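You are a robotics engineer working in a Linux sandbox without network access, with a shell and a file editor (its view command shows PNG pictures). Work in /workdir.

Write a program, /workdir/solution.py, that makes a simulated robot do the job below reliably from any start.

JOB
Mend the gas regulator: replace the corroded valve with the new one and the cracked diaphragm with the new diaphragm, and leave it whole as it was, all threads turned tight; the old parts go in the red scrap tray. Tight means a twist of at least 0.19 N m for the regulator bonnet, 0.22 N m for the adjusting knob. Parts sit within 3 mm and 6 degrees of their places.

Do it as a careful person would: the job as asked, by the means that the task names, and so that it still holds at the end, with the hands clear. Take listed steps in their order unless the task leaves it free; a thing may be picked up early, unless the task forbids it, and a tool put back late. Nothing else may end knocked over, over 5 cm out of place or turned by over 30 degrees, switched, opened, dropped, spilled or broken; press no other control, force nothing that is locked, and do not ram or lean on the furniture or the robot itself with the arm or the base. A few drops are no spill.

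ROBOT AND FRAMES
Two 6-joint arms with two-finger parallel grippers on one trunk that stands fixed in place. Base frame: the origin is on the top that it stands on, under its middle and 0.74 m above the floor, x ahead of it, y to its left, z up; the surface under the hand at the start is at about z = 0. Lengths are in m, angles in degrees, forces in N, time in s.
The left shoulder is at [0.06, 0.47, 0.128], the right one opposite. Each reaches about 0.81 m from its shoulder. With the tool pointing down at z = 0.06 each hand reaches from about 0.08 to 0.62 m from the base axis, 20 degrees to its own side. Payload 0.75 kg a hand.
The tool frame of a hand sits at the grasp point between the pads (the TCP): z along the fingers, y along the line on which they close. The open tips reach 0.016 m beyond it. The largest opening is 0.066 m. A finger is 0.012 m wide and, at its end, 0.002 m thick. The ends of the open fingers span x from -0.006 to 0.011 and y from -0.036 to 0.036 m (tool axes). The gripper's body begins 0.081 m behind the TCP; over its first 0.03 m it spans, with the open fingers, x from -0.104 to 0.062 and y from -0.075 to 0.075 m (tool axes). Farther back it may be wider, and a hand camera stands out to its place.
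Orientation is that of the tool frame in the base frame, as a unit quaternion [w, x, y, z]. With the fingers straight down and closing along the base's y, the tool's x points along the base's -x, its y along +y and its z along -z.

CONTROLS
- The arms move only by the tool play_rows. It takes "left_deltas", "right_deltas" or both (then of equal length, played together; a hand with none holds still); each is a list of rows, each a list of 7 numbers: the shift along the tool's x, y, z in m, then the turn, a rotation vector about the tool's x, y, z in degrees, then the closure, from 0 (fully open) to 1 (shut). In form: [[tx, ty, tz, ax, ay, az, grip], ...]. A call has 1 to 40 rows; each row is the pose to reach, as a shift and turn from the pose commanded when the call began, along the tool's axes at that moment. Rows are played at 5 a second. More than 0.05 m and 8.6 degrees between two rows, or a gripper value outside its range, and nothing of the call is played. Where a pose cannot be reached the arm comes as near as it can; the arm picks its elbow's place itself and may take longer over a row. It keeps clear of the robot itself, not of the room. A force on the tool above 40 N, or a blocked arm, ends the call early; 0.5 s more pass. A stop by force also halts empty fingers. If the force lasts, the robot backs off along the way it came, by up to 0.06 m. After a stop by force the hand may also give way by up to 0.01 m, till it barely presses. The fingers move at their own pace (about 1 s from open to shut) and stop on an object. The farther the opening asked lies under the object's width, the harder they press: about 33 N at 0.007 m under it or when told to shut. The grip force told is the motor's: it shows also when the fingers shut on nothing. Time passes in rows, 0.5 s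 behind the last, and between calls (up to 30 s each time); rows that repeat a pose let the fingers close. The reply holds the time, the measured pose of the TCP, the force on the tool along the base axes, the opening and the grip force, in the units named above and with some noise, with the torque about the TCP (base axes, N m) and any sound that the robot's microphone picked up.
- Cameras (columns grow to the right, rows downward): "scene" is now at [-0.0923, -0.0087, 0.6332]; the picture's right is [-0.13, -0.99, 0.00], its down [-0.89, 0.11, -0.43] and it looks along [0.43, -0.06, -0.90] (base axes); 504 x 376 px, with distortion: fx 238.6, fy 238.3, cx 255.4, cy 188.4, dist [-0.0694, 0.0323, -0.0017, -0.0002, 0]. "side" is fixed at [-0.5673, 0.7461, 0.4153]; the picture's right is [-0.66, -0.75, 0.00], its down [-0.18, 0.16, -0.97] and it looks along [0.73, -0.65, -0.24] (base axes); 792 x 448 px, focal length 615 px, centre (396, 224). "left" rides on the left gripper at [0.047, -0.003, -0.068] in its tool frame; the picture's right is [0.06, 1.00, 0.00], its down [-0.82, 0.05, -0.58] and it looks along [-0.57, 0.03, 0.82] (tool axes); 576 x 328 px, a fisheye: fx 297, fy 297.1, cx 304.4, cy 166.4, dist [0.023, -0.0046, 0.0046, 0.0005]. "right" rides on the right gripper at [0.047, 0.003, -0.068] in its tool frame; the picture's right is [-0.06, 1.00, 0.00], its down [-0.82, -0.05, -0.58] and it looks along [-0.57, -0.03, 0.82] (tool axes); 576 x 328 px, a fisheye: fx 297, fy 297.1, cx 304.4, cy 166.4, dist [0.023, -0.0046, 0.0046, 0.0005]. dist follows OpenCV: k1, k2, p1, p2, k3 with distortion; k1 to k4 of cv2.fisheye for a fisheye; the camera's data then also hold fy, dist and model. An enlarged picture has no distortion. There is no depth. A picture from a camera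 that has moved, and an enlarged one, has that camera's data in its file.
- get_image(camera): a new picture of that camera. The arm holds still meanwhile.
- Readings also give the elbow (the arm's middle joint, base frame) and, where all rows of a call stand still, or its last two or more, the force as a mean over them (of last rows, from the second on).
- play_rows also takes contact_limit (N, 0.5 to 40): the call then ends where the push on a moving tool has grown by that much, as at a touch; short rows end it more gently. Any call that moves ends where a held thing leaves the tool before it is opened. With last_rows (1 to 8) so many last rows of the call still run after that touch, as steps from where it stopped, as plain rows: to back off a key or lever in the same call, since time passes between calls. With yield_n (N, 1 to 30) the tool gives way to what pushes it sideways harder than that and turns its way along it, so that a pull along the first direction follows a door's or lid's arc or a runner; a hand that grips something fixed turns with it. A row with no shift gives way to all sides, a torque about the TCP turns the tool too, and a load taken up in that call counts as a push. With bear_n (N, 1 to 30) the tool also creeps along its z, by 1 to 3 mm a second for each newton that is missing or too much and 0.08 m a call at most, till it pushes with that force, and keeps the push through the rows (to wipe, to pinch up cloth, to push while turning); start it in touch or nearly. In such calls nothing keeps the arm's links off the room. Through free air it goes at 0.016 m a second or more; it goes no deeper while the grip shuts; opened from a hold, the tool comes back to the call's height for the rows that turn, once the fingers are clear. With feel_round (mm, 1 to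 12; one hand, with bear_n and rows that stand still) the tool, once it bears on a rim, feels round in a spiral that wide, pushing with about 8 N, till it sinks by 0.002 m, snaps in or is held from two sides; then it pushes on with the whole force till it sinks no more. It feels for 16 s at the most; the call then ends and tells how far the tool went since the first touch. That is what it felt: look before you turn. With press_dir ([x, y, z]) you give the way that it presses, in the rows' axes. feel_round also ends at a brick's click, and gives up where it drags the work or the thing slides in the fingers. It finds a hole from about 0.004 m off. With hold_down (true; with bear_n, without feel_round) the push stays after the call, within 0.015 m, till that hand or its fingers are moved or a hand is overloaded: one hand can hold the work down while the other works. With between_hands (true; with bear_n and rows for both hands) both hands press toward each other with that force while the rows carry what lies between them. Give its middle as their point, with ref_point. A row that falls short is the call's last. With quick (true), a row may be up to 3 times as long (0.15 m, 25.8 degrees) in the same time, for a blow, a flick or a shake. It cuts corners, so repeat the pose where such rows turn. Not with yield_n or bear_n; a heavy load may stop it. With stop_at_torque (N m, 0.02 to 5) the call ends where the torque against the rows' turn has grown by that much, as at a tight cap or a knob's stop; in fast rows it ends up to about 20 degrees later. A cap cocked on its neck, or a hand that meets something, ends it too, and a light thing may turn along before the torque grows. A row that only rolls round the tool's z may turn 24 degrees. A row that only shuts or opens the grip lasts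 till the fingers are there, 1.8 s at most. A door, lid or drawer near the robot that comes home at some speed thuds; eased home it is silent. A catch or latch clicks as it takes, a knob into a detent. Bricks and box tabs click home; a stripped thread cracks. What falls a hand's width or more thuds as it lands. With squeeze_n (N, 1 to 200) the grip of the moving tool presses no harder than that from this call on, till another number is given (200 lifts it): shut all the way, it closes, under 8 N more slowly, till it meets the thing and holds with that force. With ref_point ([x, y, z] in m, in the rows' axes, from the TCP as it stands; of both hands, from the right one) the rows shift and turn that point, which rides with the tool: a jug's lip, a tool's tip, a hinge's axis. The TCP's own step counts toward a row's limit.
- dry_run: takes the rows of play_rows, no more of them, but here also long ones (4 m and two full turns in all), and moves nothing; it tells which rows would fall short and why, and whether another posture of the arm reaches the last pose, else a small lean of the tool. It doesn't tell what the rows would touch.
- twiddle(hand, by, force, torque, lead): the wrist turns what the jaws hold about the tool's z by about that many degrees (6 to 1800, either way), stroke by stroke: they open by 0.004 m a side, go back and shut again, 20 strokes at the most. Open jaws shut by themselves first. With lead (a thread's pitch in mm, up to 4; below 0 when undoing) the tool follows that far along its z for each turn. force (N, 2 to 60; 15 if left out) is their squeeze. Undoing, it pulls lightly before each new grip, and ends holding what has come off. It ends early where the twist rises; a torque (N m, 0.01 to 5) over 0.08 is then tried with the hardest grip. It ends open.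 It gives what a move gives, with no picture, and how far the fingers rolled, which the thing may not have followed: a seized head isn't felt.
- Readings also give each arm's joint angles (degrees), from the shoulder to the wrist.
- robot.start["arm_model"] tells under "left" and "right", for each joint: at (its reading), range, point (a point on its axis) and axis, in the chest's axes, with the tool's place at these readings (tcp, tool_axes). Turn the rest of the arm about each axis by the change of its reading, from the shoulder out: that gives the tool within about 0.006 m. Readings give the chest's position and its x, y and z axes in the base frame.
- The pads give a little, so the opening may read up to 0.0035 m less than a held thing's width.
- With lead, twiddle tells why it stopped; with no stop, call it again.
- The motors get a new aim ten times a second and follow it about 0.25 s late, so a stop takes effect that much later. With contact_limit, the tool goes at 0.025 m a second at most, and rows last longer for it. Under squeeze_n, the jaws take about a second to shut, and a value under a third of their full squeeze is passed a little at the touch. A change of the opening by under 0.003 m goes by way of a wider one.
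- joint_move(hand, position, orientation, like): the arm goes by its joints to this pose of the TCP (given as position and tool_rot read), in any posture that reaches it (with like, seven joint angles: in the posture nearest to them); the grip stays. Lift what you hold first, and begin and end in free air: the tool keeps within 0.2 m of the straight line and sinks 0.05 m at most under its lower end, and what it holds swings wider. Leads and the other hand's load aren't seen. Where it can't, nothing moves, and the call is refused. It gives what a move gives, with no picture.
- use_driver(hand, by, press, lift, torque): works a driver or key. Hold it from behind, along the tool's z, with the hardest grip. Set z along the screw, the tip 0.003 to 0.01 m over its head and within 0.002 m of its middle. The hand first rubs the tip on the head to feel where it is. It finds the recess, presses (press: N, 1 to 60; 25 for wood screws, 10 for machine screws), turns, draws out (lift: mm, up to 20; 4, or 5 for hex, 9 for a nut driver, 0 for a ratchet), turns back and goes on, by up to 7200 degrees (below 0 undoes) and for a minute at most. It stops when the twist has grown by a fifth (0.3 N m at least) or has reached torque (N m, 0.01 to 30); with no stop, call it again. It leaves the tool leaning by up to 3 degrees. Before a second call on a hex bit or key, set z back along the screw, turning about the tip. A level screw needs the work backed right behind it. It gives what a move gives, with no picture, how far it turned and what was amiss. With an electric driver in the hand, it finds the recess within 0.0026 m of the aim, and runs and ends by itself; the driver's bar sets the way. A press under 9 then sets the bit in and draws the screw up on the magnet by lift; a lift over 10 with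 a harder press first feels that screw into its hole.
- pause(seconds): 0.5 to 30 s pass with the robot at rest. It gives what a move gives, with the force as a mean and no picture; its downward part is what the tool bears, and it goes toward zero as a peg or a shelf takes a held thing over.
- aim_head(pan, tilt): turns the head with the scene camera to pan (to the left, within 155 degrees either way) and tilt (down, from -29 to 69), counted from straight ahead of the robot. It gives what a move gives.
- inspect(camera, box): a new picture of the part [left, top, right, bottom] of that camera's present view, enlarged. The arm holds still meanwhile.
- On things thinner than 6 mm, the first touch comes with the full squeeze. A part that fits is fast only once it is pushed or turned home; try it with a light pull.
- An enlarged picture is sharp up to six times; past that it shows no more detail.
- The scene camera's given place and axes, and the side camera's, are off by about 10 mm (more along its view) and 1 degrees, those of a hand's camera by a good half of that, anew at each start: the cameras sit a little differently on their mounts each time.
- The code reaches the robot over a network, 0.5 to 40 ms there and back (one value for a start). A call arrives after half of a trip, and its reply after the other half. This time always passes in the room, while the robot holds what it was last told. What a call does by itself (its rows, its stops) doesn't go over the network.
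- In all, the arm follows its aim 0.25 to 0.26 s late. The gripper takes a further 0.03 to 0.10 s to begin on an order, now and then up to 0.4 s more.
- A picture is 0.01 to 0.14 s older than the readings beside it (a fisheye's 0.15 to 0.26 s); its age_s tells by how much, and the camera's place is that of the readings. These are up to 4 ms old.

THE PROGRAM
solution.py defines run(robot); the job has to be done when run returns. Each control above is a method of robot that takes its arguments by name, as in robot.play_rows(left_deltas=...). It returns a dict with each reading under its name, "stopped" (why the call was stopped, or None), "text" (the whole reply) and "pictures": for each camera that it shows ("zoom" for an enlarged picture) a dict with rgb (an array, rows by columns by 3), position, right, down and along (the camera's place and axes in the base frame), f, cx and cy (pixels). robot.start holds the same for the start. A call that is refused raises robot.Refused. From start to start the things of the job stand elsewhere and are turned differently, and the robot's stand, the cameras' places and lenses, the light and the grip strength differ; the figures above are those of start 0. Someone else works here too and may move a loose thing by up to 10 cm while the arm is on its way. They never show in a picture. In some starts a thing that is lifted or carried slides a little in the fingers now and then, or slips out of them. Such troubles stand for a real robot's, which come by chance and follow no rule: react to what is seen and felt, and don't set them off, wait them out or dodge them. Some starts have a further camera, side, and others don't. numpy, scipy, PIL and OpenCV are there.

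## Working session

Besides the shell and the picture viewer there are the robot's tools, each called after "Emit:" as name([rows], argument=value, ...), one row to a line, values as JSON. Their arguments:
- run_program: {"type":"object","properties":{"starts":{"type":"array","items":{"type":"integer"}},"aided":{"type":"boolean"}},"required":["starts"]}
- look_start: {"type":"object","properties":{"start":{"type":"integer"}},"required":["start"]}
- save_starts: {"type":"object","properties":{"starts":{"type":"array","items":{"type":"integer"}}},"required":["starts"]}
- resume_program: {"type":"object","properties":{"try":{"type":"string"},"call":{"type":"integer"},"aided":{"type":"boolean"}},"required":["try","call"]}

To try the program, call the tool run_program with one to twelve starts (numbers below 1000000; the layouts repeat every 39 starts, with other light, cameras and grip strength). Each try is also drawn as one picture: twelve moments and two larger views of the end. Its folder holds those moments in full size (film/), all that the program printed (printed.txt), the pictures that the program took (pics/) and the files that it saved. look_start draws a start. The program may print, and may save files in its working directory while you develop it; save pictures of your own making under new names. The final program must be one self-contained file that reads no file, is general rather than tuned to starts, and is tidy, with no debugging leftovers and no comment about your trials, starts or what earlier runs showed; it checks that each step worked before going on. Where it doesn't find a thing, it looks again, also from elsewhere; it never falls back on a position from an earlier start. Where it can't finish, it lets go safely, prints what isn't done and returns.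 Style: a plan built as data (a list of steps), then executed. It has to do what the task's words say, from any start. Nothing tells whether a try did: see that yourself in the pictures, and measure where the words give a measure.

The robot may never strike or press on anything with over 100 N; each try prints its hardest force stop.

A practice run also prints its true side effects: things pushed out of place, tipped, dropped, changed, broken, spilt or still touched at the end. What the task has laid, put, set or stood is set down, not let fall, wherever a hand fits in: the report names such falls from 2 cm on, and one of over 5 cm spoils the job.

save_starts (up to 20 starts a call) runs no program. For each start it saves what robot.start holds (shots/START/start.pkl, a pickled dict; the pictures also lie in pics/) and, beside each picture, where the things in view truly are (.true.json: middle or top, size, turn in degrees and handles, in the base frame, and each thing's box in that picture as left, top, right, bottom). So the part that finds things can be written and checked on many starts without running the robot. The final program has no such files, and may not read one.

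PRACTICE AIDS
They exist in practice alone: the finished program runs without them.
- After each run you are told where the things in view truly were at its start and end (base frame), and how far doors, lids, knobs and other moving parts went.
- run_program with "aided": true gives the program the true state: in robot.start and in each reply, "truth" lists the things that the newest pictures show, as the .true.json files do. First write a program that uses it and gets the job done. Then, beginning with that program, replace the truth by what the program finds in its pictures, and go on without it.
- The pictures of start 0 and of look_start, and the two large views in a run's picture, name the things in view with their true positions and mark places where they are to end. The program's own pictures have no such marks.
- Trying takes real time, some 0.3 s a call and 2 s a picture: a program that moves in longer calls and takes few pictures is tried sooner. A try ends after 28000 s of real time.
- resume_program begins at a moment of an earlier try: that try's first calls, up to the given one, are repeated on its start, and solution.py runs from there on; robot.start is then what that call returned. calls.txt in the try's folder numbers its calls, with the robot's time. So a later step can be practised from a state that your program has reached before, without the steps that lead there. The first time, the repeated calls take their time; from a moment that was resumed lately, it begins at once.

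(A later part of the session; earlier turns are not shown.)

View /workdir/pics/m.png

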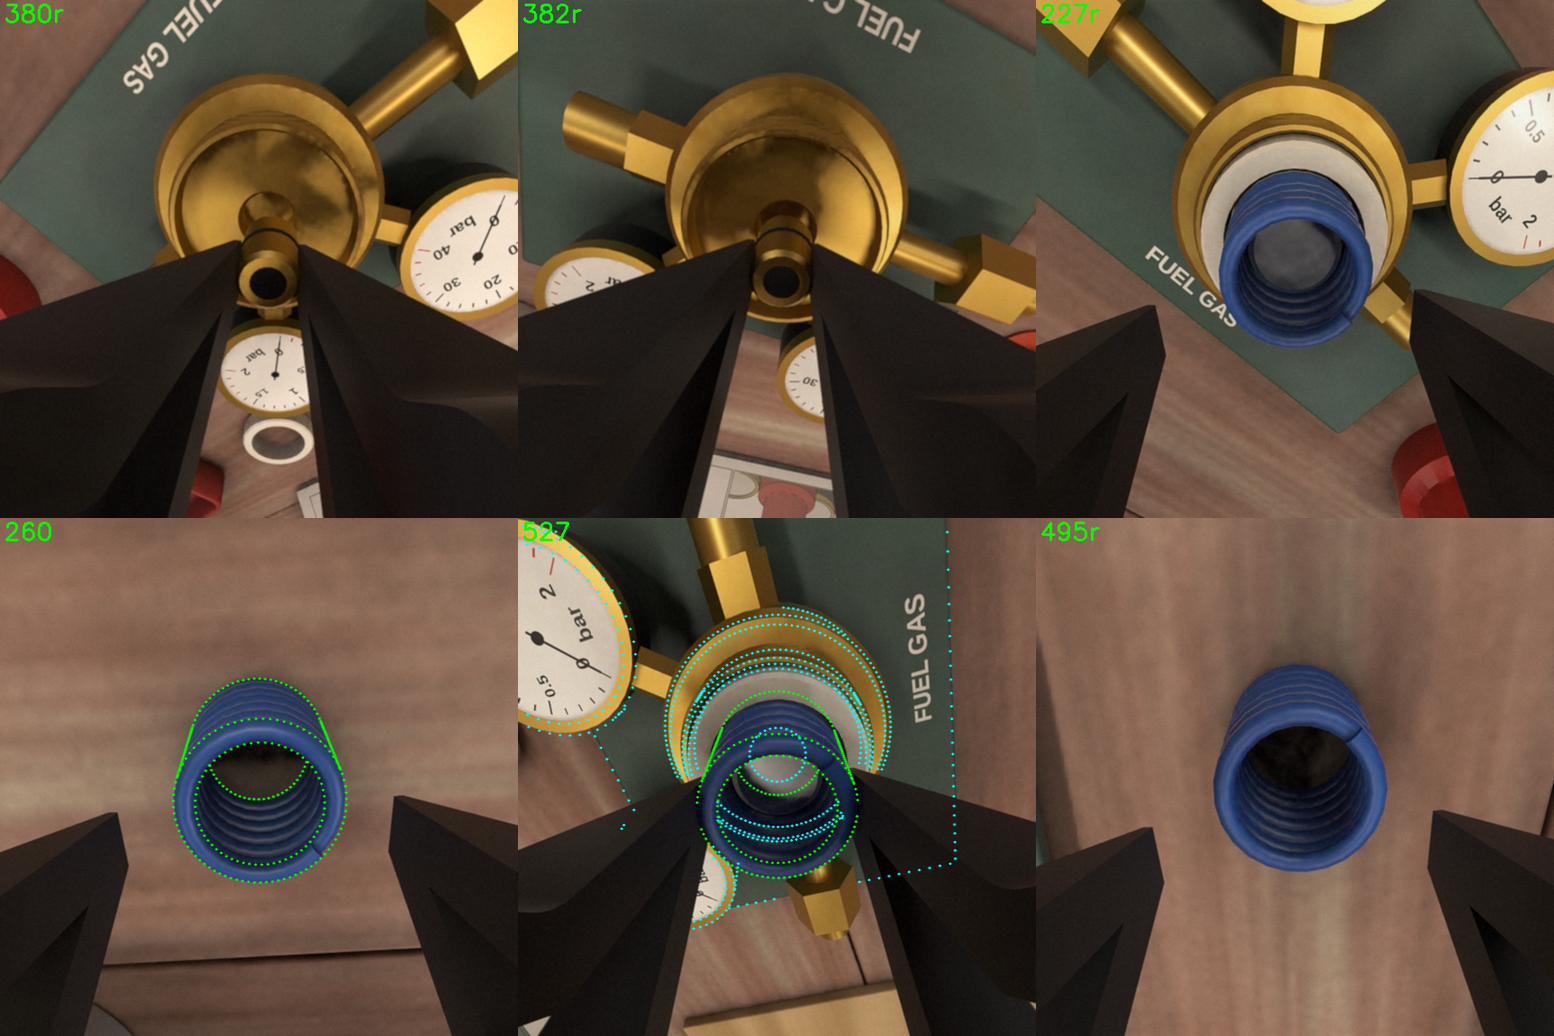

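```bash
cd /workdir && wc -l src/* && cat mk.py dev.py
```

```text
  127 src/a_base.py
  243 src/b_arm.py
  119 src/c_shapes.py
  194 src/d_sight.py
   98 src/e_calibration.py
   82 src/f_things.py
   74 src/g_bench.py
  115 src/h_eyes.py
  182 src/i_planner.py
  367 src/j_work.py
   35 src/k_plan.py
 1636 total
"""mk.py [last_step] [run first_step]: builds solution.py with the harness; mk.py final: without it"""
import sys,glob,pickle,base64,zlib
src=''.join(open(f).read() for f in sorted(glob.glob('src/*.py')))
a=sys.argv[1:]
if a!=['final']:
    last=int(a[0]) if a else 99;first=0;res=''
    if len(a)>1:
        first=int(a[2]);st=pickle.load(open(f'runs/{a[1]}/dev.pkl','rb'))[0][first]
        res=base64.b64encode(zlib.compress(pickle.dumps(st))).decode();print('resume at call',st['call'])
    src+=open('dev.py').read()+f'\nFIRST,LAST_STEP,RESUME={first},{last},{res!r}\n'
    if glob.glob('patch.py'): src+=open('patch.py').read()
open('solution.py','w').write(src);compile(src,'solution.py','exec')


# ================= development harness (not part of the final program) =================
import pickle, time as _time, base64, traceback, zlib
np.set_printoptions(suppress=True, linewidth=200, precision=2)
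LOG = open('log.txt', 'w')
CALLS = [0]; PICS = []; LAST = {}
def log(*a): print(f'[{CALLS[0]}]', *a, file=LOG, flush=True)
def mm(v): return np.round(np.asarray(v) * 1000, 1)
def pstr(p): return 'None' if p is None else f'{mm(p.origin)} tilt {p.tilt:.1f}@{heading(p.axis):.0f}'
class Spy:
    def __init__(s, robot): s.r = robot; s.start = robot.start; s.Refused = robot.Refused
    def play_rows(s, **k):
        CALLS[0] += 1
        r = s.r.play_rows(**k); LAST['r'] = r
        keys = ('time', 'left', 'right', 'chest', 'head')
        x = ' | '.join(l for l in r['text'].split('\n') if l and not l.startswith(keys))
        if r['stopped'] or 'sound' in x.lower() or 'heard' in x.lower(): log('  REPLY', r['stopped'], x[:300])
        return r
    def inspect(s, **k):
        CALLS[0] += 1
        r = s.r.inspect(**k); LAST['truth'] = r.get('truth'); return r
def wrap_method(cls, name, after):
    f = getattr(cls, name)
    def g(self, *a, **k):
        t = _time.process_time(); r = f(self, *a, **k); after(self, r, _time.process_time() - t, *a, **k); return r
    setattr(cls, name, g)
def _took(self, P, t, arm, box):
    P.call = CALLS[0]
    PICS.append(dict(call=CALLS[0], hand=arm.hand if arm else 'scene', C=P.camera.origin, R=P.camera.axes, table=P.table, f=P.zoom['f'], cx=P.zoom['cx'], cy=P.zoom['cy'],
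                     truth=LAST.get('truth'), fits=[], **(dict(width=arm.width, tool=(arm.tool.origin, arm.tool.axes), q=arm.q) if arm else {})))
wrap_method(Eyes, 'take', _took)
def _followed(a, r, t, joints, **k):
    e = a.tool.origin - a.tool_at(joints[-1]).origin
    log(f'      {a.hand[0]} n{len(joints)} at {mm(a.tool.origin)} err {mm(e)} q5 {math.degrees(a.q[5]):.0f} F {a.force} Tz {a.torque[2]:.2f} w {a.width*1000:.1f}')
wrap_method(Arm, 'follow', _followed)
wrap_method(Arm, 'open_to', lambda a, r, t, w: log(f'     open {w*1000:.0f} -> {a.width*1000:.1f} at {mm(a.tool.origin)} Tz {a.torque[2]:.2f}'))
wrap_method(Arm, 'creep', lambda a, r, t, pose, *x: log(f'    creep {r} miss {mm(a.tool.origin - pose.origin)}'))
def _tstr(p): return f'{mm(p.origin)} yaw {heading(-p.axes[:,0]):.0f} lean {180-p.tilt:.0f}'
wrap_method(Planner, 'grasp', lambda s, r, t, part, goal: log(f'  grasp {part.name} {r[0].hand} {_tstr(r[1])} rise {r[2]*1000:.0f} cpu {t:.1f}'))
_recognise, _fit_fixture = recognise, fit_fixture
def _note(picture, name, fit):
    if fit.pose is not None: [p for p in PICS if p['call'] == picture.call][0]['fits'].append((name, fit.pose.origin, fit.pose.axes, fit.score))
def recognise(part, picture, poses, radius, others, tool=None):
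    f = _recognise(part, picture, poses, radius, others, tool); _note(picture, part.name, f)
    tr = [t for t in LAST.get('truth') or [] if t['name'].endswith(part.name.split()[-1]) and (' ' not in part.name or t['name'] == part.name)]
    log(f'   see {part.name} n{len(poses)} {f.score:.2f} {pstr(f.pose)}', f'inhand {mm(tool.relate(f.pose).origin)} slant {angle(tool.axis, -f.pose.axis):.1f}' if tool and f.pose else '',
        *[f"TRUE {t['centre']} t{t['tilt']}" for t in tr])
    return f
def fit_fixture(fixture, picture, near, *a, **k):
    f = _fit_fixture(fixture, picture, near, *a, **k); _note(picture, fixture.name, f)
    log(f'   fit {fixture.name} {f.score:.2f} {mm(f.pose.origin)} yaw {heading(f.pose.axes[:,0]):.1f}'); return f
_recover = Mechanic.recover
def _rec(self, m): log('  MISHAP', m); return _recover(self, m)
Mechanic.recover = _rec
def state_of(m):
    P = lambda p: None if p is None else (p.origin, p.axes)
    return dict(arms=[dict(zeros=a.zeros, longer=a.longer, mount=P(a.mount), aim=a.aim, drift=a.drift, closure=a.closure, table=m.eyes.tables.get(a)) for a in m.arms],
                scene=P(m.eyes.scene), table=m.eyes.tables.get(None), lens={k: m.eyes.lens[k] for k in ('f', 'cx', 'cy')},
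                poses={t.name: P(t.pose) for t in (*m.bench.fixtures, *m.bench.parts.values())}, busy=m.busy and m.busy.hand, call=CALLS[0])
def restore(m, s):
    P = lambda p: None if p is None else Pose(*p)
    for a, d in zip(m.arms, s['arms']):
        a.zeros, a.longer, a.mount, a.aim, a.drift, a.closure = d['zeros'], d['longer'], P(d['mount']), d['aim'], d['drift'], d['closure']; m.eyes.tables[a] = d['table']
        if s['busy'] == a.hand: m.busy = a
    m.eyes.scene, m.eyes.tables[None], m.eyes.lens = P(s['scene']), s['table'], dict(s['lens'], rgb=np.zeros((376, 504, 3)))
    for t in (*m.bench.fixtures, *m.bench.parts.values()): t.pose = P(s['poses'][t.name])
    CALLS[0] = s['call']
STATES = {}
_init = Mechanic.__init__
def _mechanic(self, robot):
    if RESUME: robot.start = dict(robot.start, pictures={'scene': dict(position=[0, 0, 0], right=[1, 0, 0], down=[0, 1, 0], along=[0, 0, 1])})
    _init(self, robot)
    if RESUME: restore(self, pickle.loads(zlib.decompress(base64.b64decode(RESUME))))
Mechanic.__init__ = _mechanic
def _step(k, title, step):
    def go(m, *a):
        STATES[k] = state_of(m); log(f'STEP {k} {title}  real {_time.time() - T0:.0f}s cpu {_time.process_time():.0f}s')
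        return step(m, *a)
    return go
_run = run
def run(robot):
    global PLAN, T0
    T0 = _time.time()
    PLAN = [(t, _step(k, t, s), *a) for k, (t, s, *a) in enumerate(PLAN)][FIRST:LAST_STEP]
    try: _run(Spy(robot))
    except Exception: log(traceback.format_exc()); print(traceback.format_exc()[-700:])
    finally:
        log(f'END real {_time.time() - T0:.0f}s'); pickle.dump((STATES, PICS), open('dev.pkl', 'wb'))
```

```bash
cd /workdir && cat src/a_base.py src/b_arm.py
```

```text
import math
from dataclasses import dataclass, replace
from functools import cached_property
from itertools import combinations

import cv2
import numpy as np
from scipy import ndimage
from scipy.optimize import least_squares
from scipy.spatial.distance import cdist
from scipy.spatial.transform import Rotation

MM = 0.001
UP = np.array([0.0, 0.0, 1.0])


class Failed(Exception):
    """A step that cannot be finished."""


class Mishap(Exception):
    """Something that another attempt may put right."""


# ---------------------------------------------------------------- geometry

def unit(v):
    v = np.asarray(v, float)
    return v / np.maximum(np.linalg.norm(v, axis=-1, keepdims=True), 1e-12)


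def norm(v):
    return float(np.linalg.norm(v))


def turn(vector):
    """Rotation matrix of a rotation vector in degrees."""
    return Rotation.from_rotvec(np.radians(vector)).as_matrix()


def turn_of(matrix):
    """Rotation vector, in degrees, of a rotation matrix."""
    return np.degrees(Rotation.from_matrix(matrix).as_rotvec())


def angle(a, b):
    return math.degrees(math.acos(np.clip(unit(a) @ unit(b), -1, 1)))


def wrap(degrees, period=360.0):
    return (degrees + period / 2) % period - period / 2


def heading(v):
    return math.degrees(math.atan2(v[1], v[0]))


def toward(degrees):
    return np.array([math.cos(math.radians(degrees)), math.sin(math.radians(degrees)), 0.0])


def at(point, z):
    return np.array([point[0], point[1], z])


def circles(rims, count):
    """Points on level circles round the z axis, each given by its radius and height."""
    return np.array([r * toward(360 * k / count) + z * UP for r, z in rims for k in range(count)])


def lattice(*spans):
    return np.stack(np.meshgrid(*spans, indexing="ij"), -1).reshape(-1, len(spans))


def swing(a, b):
    """The shortest rotation that takes direction a to direction b."""
    across = np.cross(a, b)
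    if norm(across) < 1e-9:
        across = np.cross(a, [0.6, 0.8, 0.01])
    return turn(unit(across) * angle(a, b))


def pointing(yaw, lean=0.0):
    """Fingers down, the camera looking toward yaw; lean swings the fingertips toward yaw."""
    return turn([0, 0, yaw]) @ turn([0, -lean, 0]) @ np.diag([-1.0, 1.0, -1.0])


def rot_y(a):
    c, s = math.cos(a), math.sin(a)
    return np.array([[c, 0, s], [0, 1, 0], [-s, 0, c]])


def rot_z(a):
    c, s = math.cos(a), math.sin(a)
    return np.array([[c, -s, 0], [s, c, 0], [0, 0, 1]])


class Pose:
    def __init__(self, origin, axes=None):
        self.origin = np.array(origin, float)
        self.axes = np.eye(3) if axes is None else axes

    @property
    def axis(self):
        return self.axes[:, 2]

    @property
    def tilt(self):
        return angle(self.axis, UP)

    def out(self, points):
        return np.asarray(points) @ self.axes.T + self.origin

    def into(self, points):
        return (np.asarray(points) - self.origin) @ self.axes

    def carry(self, other):
        return Pose(self.out(other.origin), self.axes @ other.axes)

    def relate(self, other):
        return Pose(self.into(other.origin), self.axes.T @ other.axes)

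    def shifted(self, shift):
        return Pose(self.origin + shift, self.axes)

    def turned(self, rotation, about):
        return Pose(about + rotation @ (self.origin - about), rotation @ self.axes)


# ---------------------------------------------------------------- the arms

UPPER_ARM = np.array([0.05955, 0.0, 0.3])
FOREARM, HAND = 0.3, 0.19974
TIP = 0.016
OPENING = 0.066
JOINT_RANGE = np.radians([[-170, -100, 12, -120, -100, -172], [170, 68, 165, 120, 121, 172]])
DEAD_BAND = np.radians([0.26, 0.46, 0.38, 0.11, 0.02, 0.32])
MOUNT_AXES = {
    "right": [[-0.0591, -0.816, -0.5751], [0.9983, -0.0484, -0.0339], [-0.0002, -0.5761, 0.8174]],
    "left": [[0.062, -0.8164, -0.5742], [0.9981, 0.0509, 0.0354], [0.0003, -0.5753, 0.8179]],
}
# Errors of an arm: six joint zeros, the shift and the turn of its camera's mount, and the length of its hand.
ERROR_SPREAD = np.r_[np.radians([1.5, 1.5, 1.5, 3, 3, 5]), [5 * MM] * 3, np.radians([0.7] * 3), 2 * MM]


class Chain:
    """Kinematics of one arm, with its errors."""

    def __init__(self, hand):
        self.hand = hand
        self.side = 1 if hand == "right" else -1
        self.shoulder = np.array([0.06, -0.47 * self.side, 0.128])
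        self.nominal_mount = Pose([0.04707, 0.0028 * self.side, -0.0684], Rotation.from_matrix(MOUNT_AXES[hand]).as_matrix())
        self.set_errors(np.zeros(13))

    def set_errors(self, errors):
        self.zeros, self.longer = errors[:6], errors[12]
        self.mount = Pose(self.nominal_mount.origin + errors[6:9], turn(np.degrees(errors[9:12])) @ self.nominal_mount.axes)

    def links(self, q):
        """TCP, tool axes, joint axes and points on them at the joint angles q."""
        s = self.side
        waist = rot_z(s * q[0])
        upper = waist @ rot_y(q[1])
        elbow = self.shoulder + upper @ UPPER_ARM
        fore = upper @ rot_y(q[2])
        wrist = elbow + FOREARM * fore[:, 2]
        rolled = fore @ rot_z(s * q[3])
        tool = rolled @ rot_y(q[4]) @ rot_z(s * q[5])
        axes = np.array([s * UP, waist[:, 1], waist[:, 1], s * fore[:, 2], rolled[:, 1], s * tool[:, 2]])
        points = np.array([self.shoulder, self.shoulder, elbow, wrist, wrist, wrist])
        return wrist + HAND * tool[:, 2], tool, axes, points

    def jacobian(self, q):
        tcp, _, axes, points = self.links(q)
        return np.vstack([np.cross(axes, tcp - points).T, axes.T])

    def tool_at(self, q):
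        """True pose of the tool at the joint readings q."""
        tcp, tool = self.links(q + self.zeros)[:2]
        return Pose(tcp + self.longer * tool[:, 2], tool)

    def solve(self, pose):
        """Joint readings that truly give this pose of the tool, or None where there are none."""
        s = self.side
        wrist = pose.origin - (HAND + self.longer) * pose.axis - self.shoulder
        upper, span = norm(UPPER_ARM), norm(wrist)
        bend = (span ** 2 - upper ** 2 - FOREARM ** 2) / (2 * upper * FOREARM)
        if abs(bend) >= math.cos(math.radians(12)):
            return None
        bend, offset = math.acos(bend), math.atan2(UPPER_ARM[0], UPPER_ARM[2])
        q0 = s * math.atan2(wrist[1], wrist[0])
        q1 = (math.atan2(norm(wrist[:2]), wrist[2]) - offset
              - math.atan2(FOREARM * math.sin(bend), upper + FOREARM * math.cos(bend)))
        q2 = bend + offset
        rest = (rot_z(s * q0) @ rot_y(q1 + q2)).T @ pose.axes
        q = np.array([q0, q1, q2, s * math.atan2(rest[1, 2], rest[0, 2]), math.acos(np.clip(rest[2, 2], -1, 1)),
                      s * math.atan2(rest[2, 1], -rest[2, 0])]) - self.zeros
        q[5] = wrap(q[5], 2 * math.pi)
        return q if np.all((JOINT_RANGE[0] < q) & (q < JOINT_RANGE[1])) else None

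    def sag(self, q):
        """How far each motor's aim has to lead its joint to bear the arm's weight."""
        _, tool, axes, points = self.links(q)
        shoulder, elbow, wrist = points[1:4]
        places = np.array([shoulder + 0.68 * (elbow - shoulder), elbow + 0.62 * (wrist - elbow), wrist + 0.1 * tool[:, 2]])
        borne = 9.81 * np.array([0.8, 0.73, 0.8]) * (np.arange(6)[:, None] <= [1, 2, 5])
        lever = borne @ places - borne.sum(1)[:, None] * points
        return np.radians([0, 0.17, 0.15, 0.5, 0.5, 0]) * (axes[:, 0] * lever[:, 1] - axes[:, 1] * lever[:, 0])

    def arc(self, first, last, step=0.03):
        """Joint readings from one posture to another, evenly spaced."""
        change = last - first
        rates = [self.jacobian(first + k * change) @ change for k in (0, 0.25, 0.5, 0.75, 1)]
        count = 1 + int(max(max(norm(rate[:3]) / step, math.degrees(norm(rate[3:])) / 6.5) for rate in rates))
        return [first + change * k / count for k in range(1, count + 1)]

    def line(self, first, end, step=0.01):
        """Joint readings along a straight line from a posture to a pose, or None where it leaves the arm's reach."""
        start = self.tool_at(first)
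        shift, rotation = end.origin - start.origin, turn_of(end.axes @ start.axes.T)
        count = 1 + int(max(norm(shift) / step, norm(rotation) / 5))
        joints = [self.solve(Pose(start.origin + k * shift, turn(k * rotation) @ start.axes))
                  for k in np.arange(1, count + 1) / count]
        if any(q is None for q in joints) or np.abs(np.diff([first] + joints, axis=0)).max() > 0.5:
            return None
        return joints

    def raised(self, q, height):
        """A posture with the tool lifted to a height, and drawn in where the arm is too short for that."""
        tool = self.tool_at(q)
        if height <= tool.origin[2]:
            return q
        inward = unit(at(self.shoulder - tool.origin, 0))
        for drawn in np.arange(0, 0.2, 0.005):
            lifted = self.solve(Pose(at(tool.origin, height) + drawn * inward, tool.axes))
            if lifted is not None and lifted[2] > min(q[2], math.radians(35)) and np.abs(lifted - q)[3:].max() < 1.5:
                return lifted
        return q

    def strain(self, q):
        """How awkward a posture is: stretched out, cramped, or near the end of a joint."""
        wrist = self.links(q)[3][3] - self.shoulder
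        roll, bend, spin = np.degrees(np.abs(q[3:]))
        excess = [(norm(wrist) - 0.545) / 0.02, (0.26 - norm(wrist[:2])) / 0.02, (roll - 30) / 30, (30 - bend) / 10,
                  (bend - 110) / 6, (spin - 150) / 10]
        return float(np.maximum(excess, 0).sum())


class Arm(Chain):
    """One arm, moved in true coordinates. The motors' aim leads each joint by its sag and friction."""

    def __init__(self, robot, hand):
        super().__init__(hand)
        self.robot, self.other = robot, None
        self.read(robot.start)
        self.closure = float(np.clip(1 - self.width / OPENING, 0, 1))
        self.drift = np.zeros(6)
        self.aim = self.resting_aim

    def read(self, reply):
        name = self.hand + "_"
        q = np.radians(np.delete(reply[name + "joint angles"], 2))
        w, x, y, z = reply[name + "tool_rot"]
        tcp, tool = self.links(q)[:2]
        miss = np.r_[reply[name + "position"] - tcp,
                     Rotation.from_matrix(Rotation.from_quat([x, y, z, w]).as_matrix() @ tool.T).as_rotvec()]
        weight = 1 / np.array([6e-5] * 3 + [8e-4] * 3)
        system = np.vstack([self.jacobian(q) * weight[:, None], np.eye(6) / 5e-4])
        self.q = q + np.linalg.lstsq(system, np.r_[miss * weight, np.zeros(6)], rcond=None)[0]
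        self.width = reply[name + "width"]
        self.force = np.array(reply[name + "contact_force"])
        self.torque = np.array(reply[name + "ft_torque"])

    @property
    def tool(self):
        return self.tool_at(self.q)

    @property
    def camera(self):
        return self.tool.carry(self.mount)

    @property
    def resting_aim(self):
        """The aim in the middle of the joints' friction."""
        return self.q + self.sag(self.q) + self.drift

    def play(self, aims, closures=None):
        """Plays joint aims as rows."""
        closures = closures or [self.closure] * len(aims)
        for first in range(0, len(aims), 40):
            origin, frame = self.links(self.aim)[:2]
            rows = []
            for aim, closure in zip(aims[first:first + 40], closures[first:first + 40]):
                tcp, tool = self.links(aim)[:2]
                rows.append([float(v) for v in (*frame.T @ (tcp - origin), *turn_of(frame.T @ tool), closure)])
            try:
                reply = self.robot.play_rows(**{self.hand + "_deltas": rows})
            except self.robot.Refused as refusal:
                raise Mishap(f"the {self.hand} arm refused a move: {refusal}") from None
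            self.read(reply)
            self.other.read(reply)
            self.aim, self.closure = aim, closure
            if reply["stopped"]:
                self.aim = self.resting_aim
                raise Mishap(f"the {self.hand} arm stopped: {reply['stopped']}")

    def follow(self, joints, hold=1, free=True):
        """Moves through joint readings. In free air, the error that is left refines the aim's lead."""
        before = last = self.q
        lead = np.clip(self.aim - self.resting_aim, -DEAD_BAND, DEAD_BAND)
        aims = []
        for q in joints:
            lead = np.clip(lead + 12 * (q - last), -DEAD_BAND, DEAD_BAND)
            aims.append(q + self.sag(q) + self.drift + lead)
            last = q
        self.play(aims + aims[-1:] * hold)
        if free:
            slack = self.aim - self.q - self.sag(self.q)
            moved = (np.abs(self.q - before) > np.radians(0.06)) & (np.abs(lead) > 0.9 * DEAD_BAND)
            if len(joints) < 3:
                moved &= (self.q - before) * lead > 0
            self.drift = np.where(moved, slack - lead, np.clip(self.drift, slack - DEAD_BAND, slack + DEAD_BAND))

    def move(self, pose, step=0.01):
        joints = self.line(self.q, pose, step)
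        if joints is None:
            raise Mishap(f"the {self.hand} arm cannot reach {np.round(pose.origin, 3)}")
        self.follow(joints)

    def nudge(self, pose):
        """One short step. The large joints stick, so the wrist takes over what is too small for them."""
        goal = self.solve(pose)
        if goal is None or np.abs(goal - self.q).max() > 0.1:
            return self.move(pose)
        step = goal - self.q
        onward = step * (self.aim - self.resting_aim) > 0
        step[np.abs(step) < np.radians(np.where(onward, [0.05, 0.05, 0.05, 0, 0, 1], [0.16, 0.16, 0.16, 0, 0, 1]))] = 0
        jacobian = self.jacobian(self.q)[:2]
        left = (pose.origin - self.tool_at(self.q + step).origin)[:2]
        step[3:5] += np.clip(np.linalg.lstsq(jacobian[:, 3:5], left, rcond=None)[0], -0.012, 0.012)
        self.follow([self.q + step])

    def creep(self, pose, within=0.5 * MM, step=4 * MM):
        """Goes straight up or down to a pose in short steps, each set right sideways. Tells whether it got there."""
        drift, force, corrections = self.drift, None, 0
        for _ in range(60):
            miss = pose.origin - self.tool.origin
            if corrections < 4 and (norm(miss[:2]) > within or norm(turn_of(pose.axes @ self.tool.axes.T)) > 1.8):
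                self.nudge(pose.shifted(-miss[2] * UP))
                corrections += 1
                continue
            if abs(miss[2]) < 0.8 * MM:
                return True
            drift, corrections = self.drift, 0
            rise = np.clip(miss[2], -step, step)
            height = self.tool.origin[2] + rise
            self.nudge(Pose(at(pose.origin, height), pose.axes))
            lag = (height - self.tool.origin[2]) * np.sign(rise)
            if force is None or lag < 0.8 * MM:
                force = self.force[2]
            elif (force - self.force[2]) * np.sign(rise) > 5:
                self.drift = drift
                return False
        return False

    def open_to(self, width):
        """Opens or shuts the fingers, with the arm at rest."""
        closure, aim = float(np.clip(1 - width / OPENING, 0, 1)), self.resting_aim
        self.play([aim] * 3, [self.closure, closure, closure])
```

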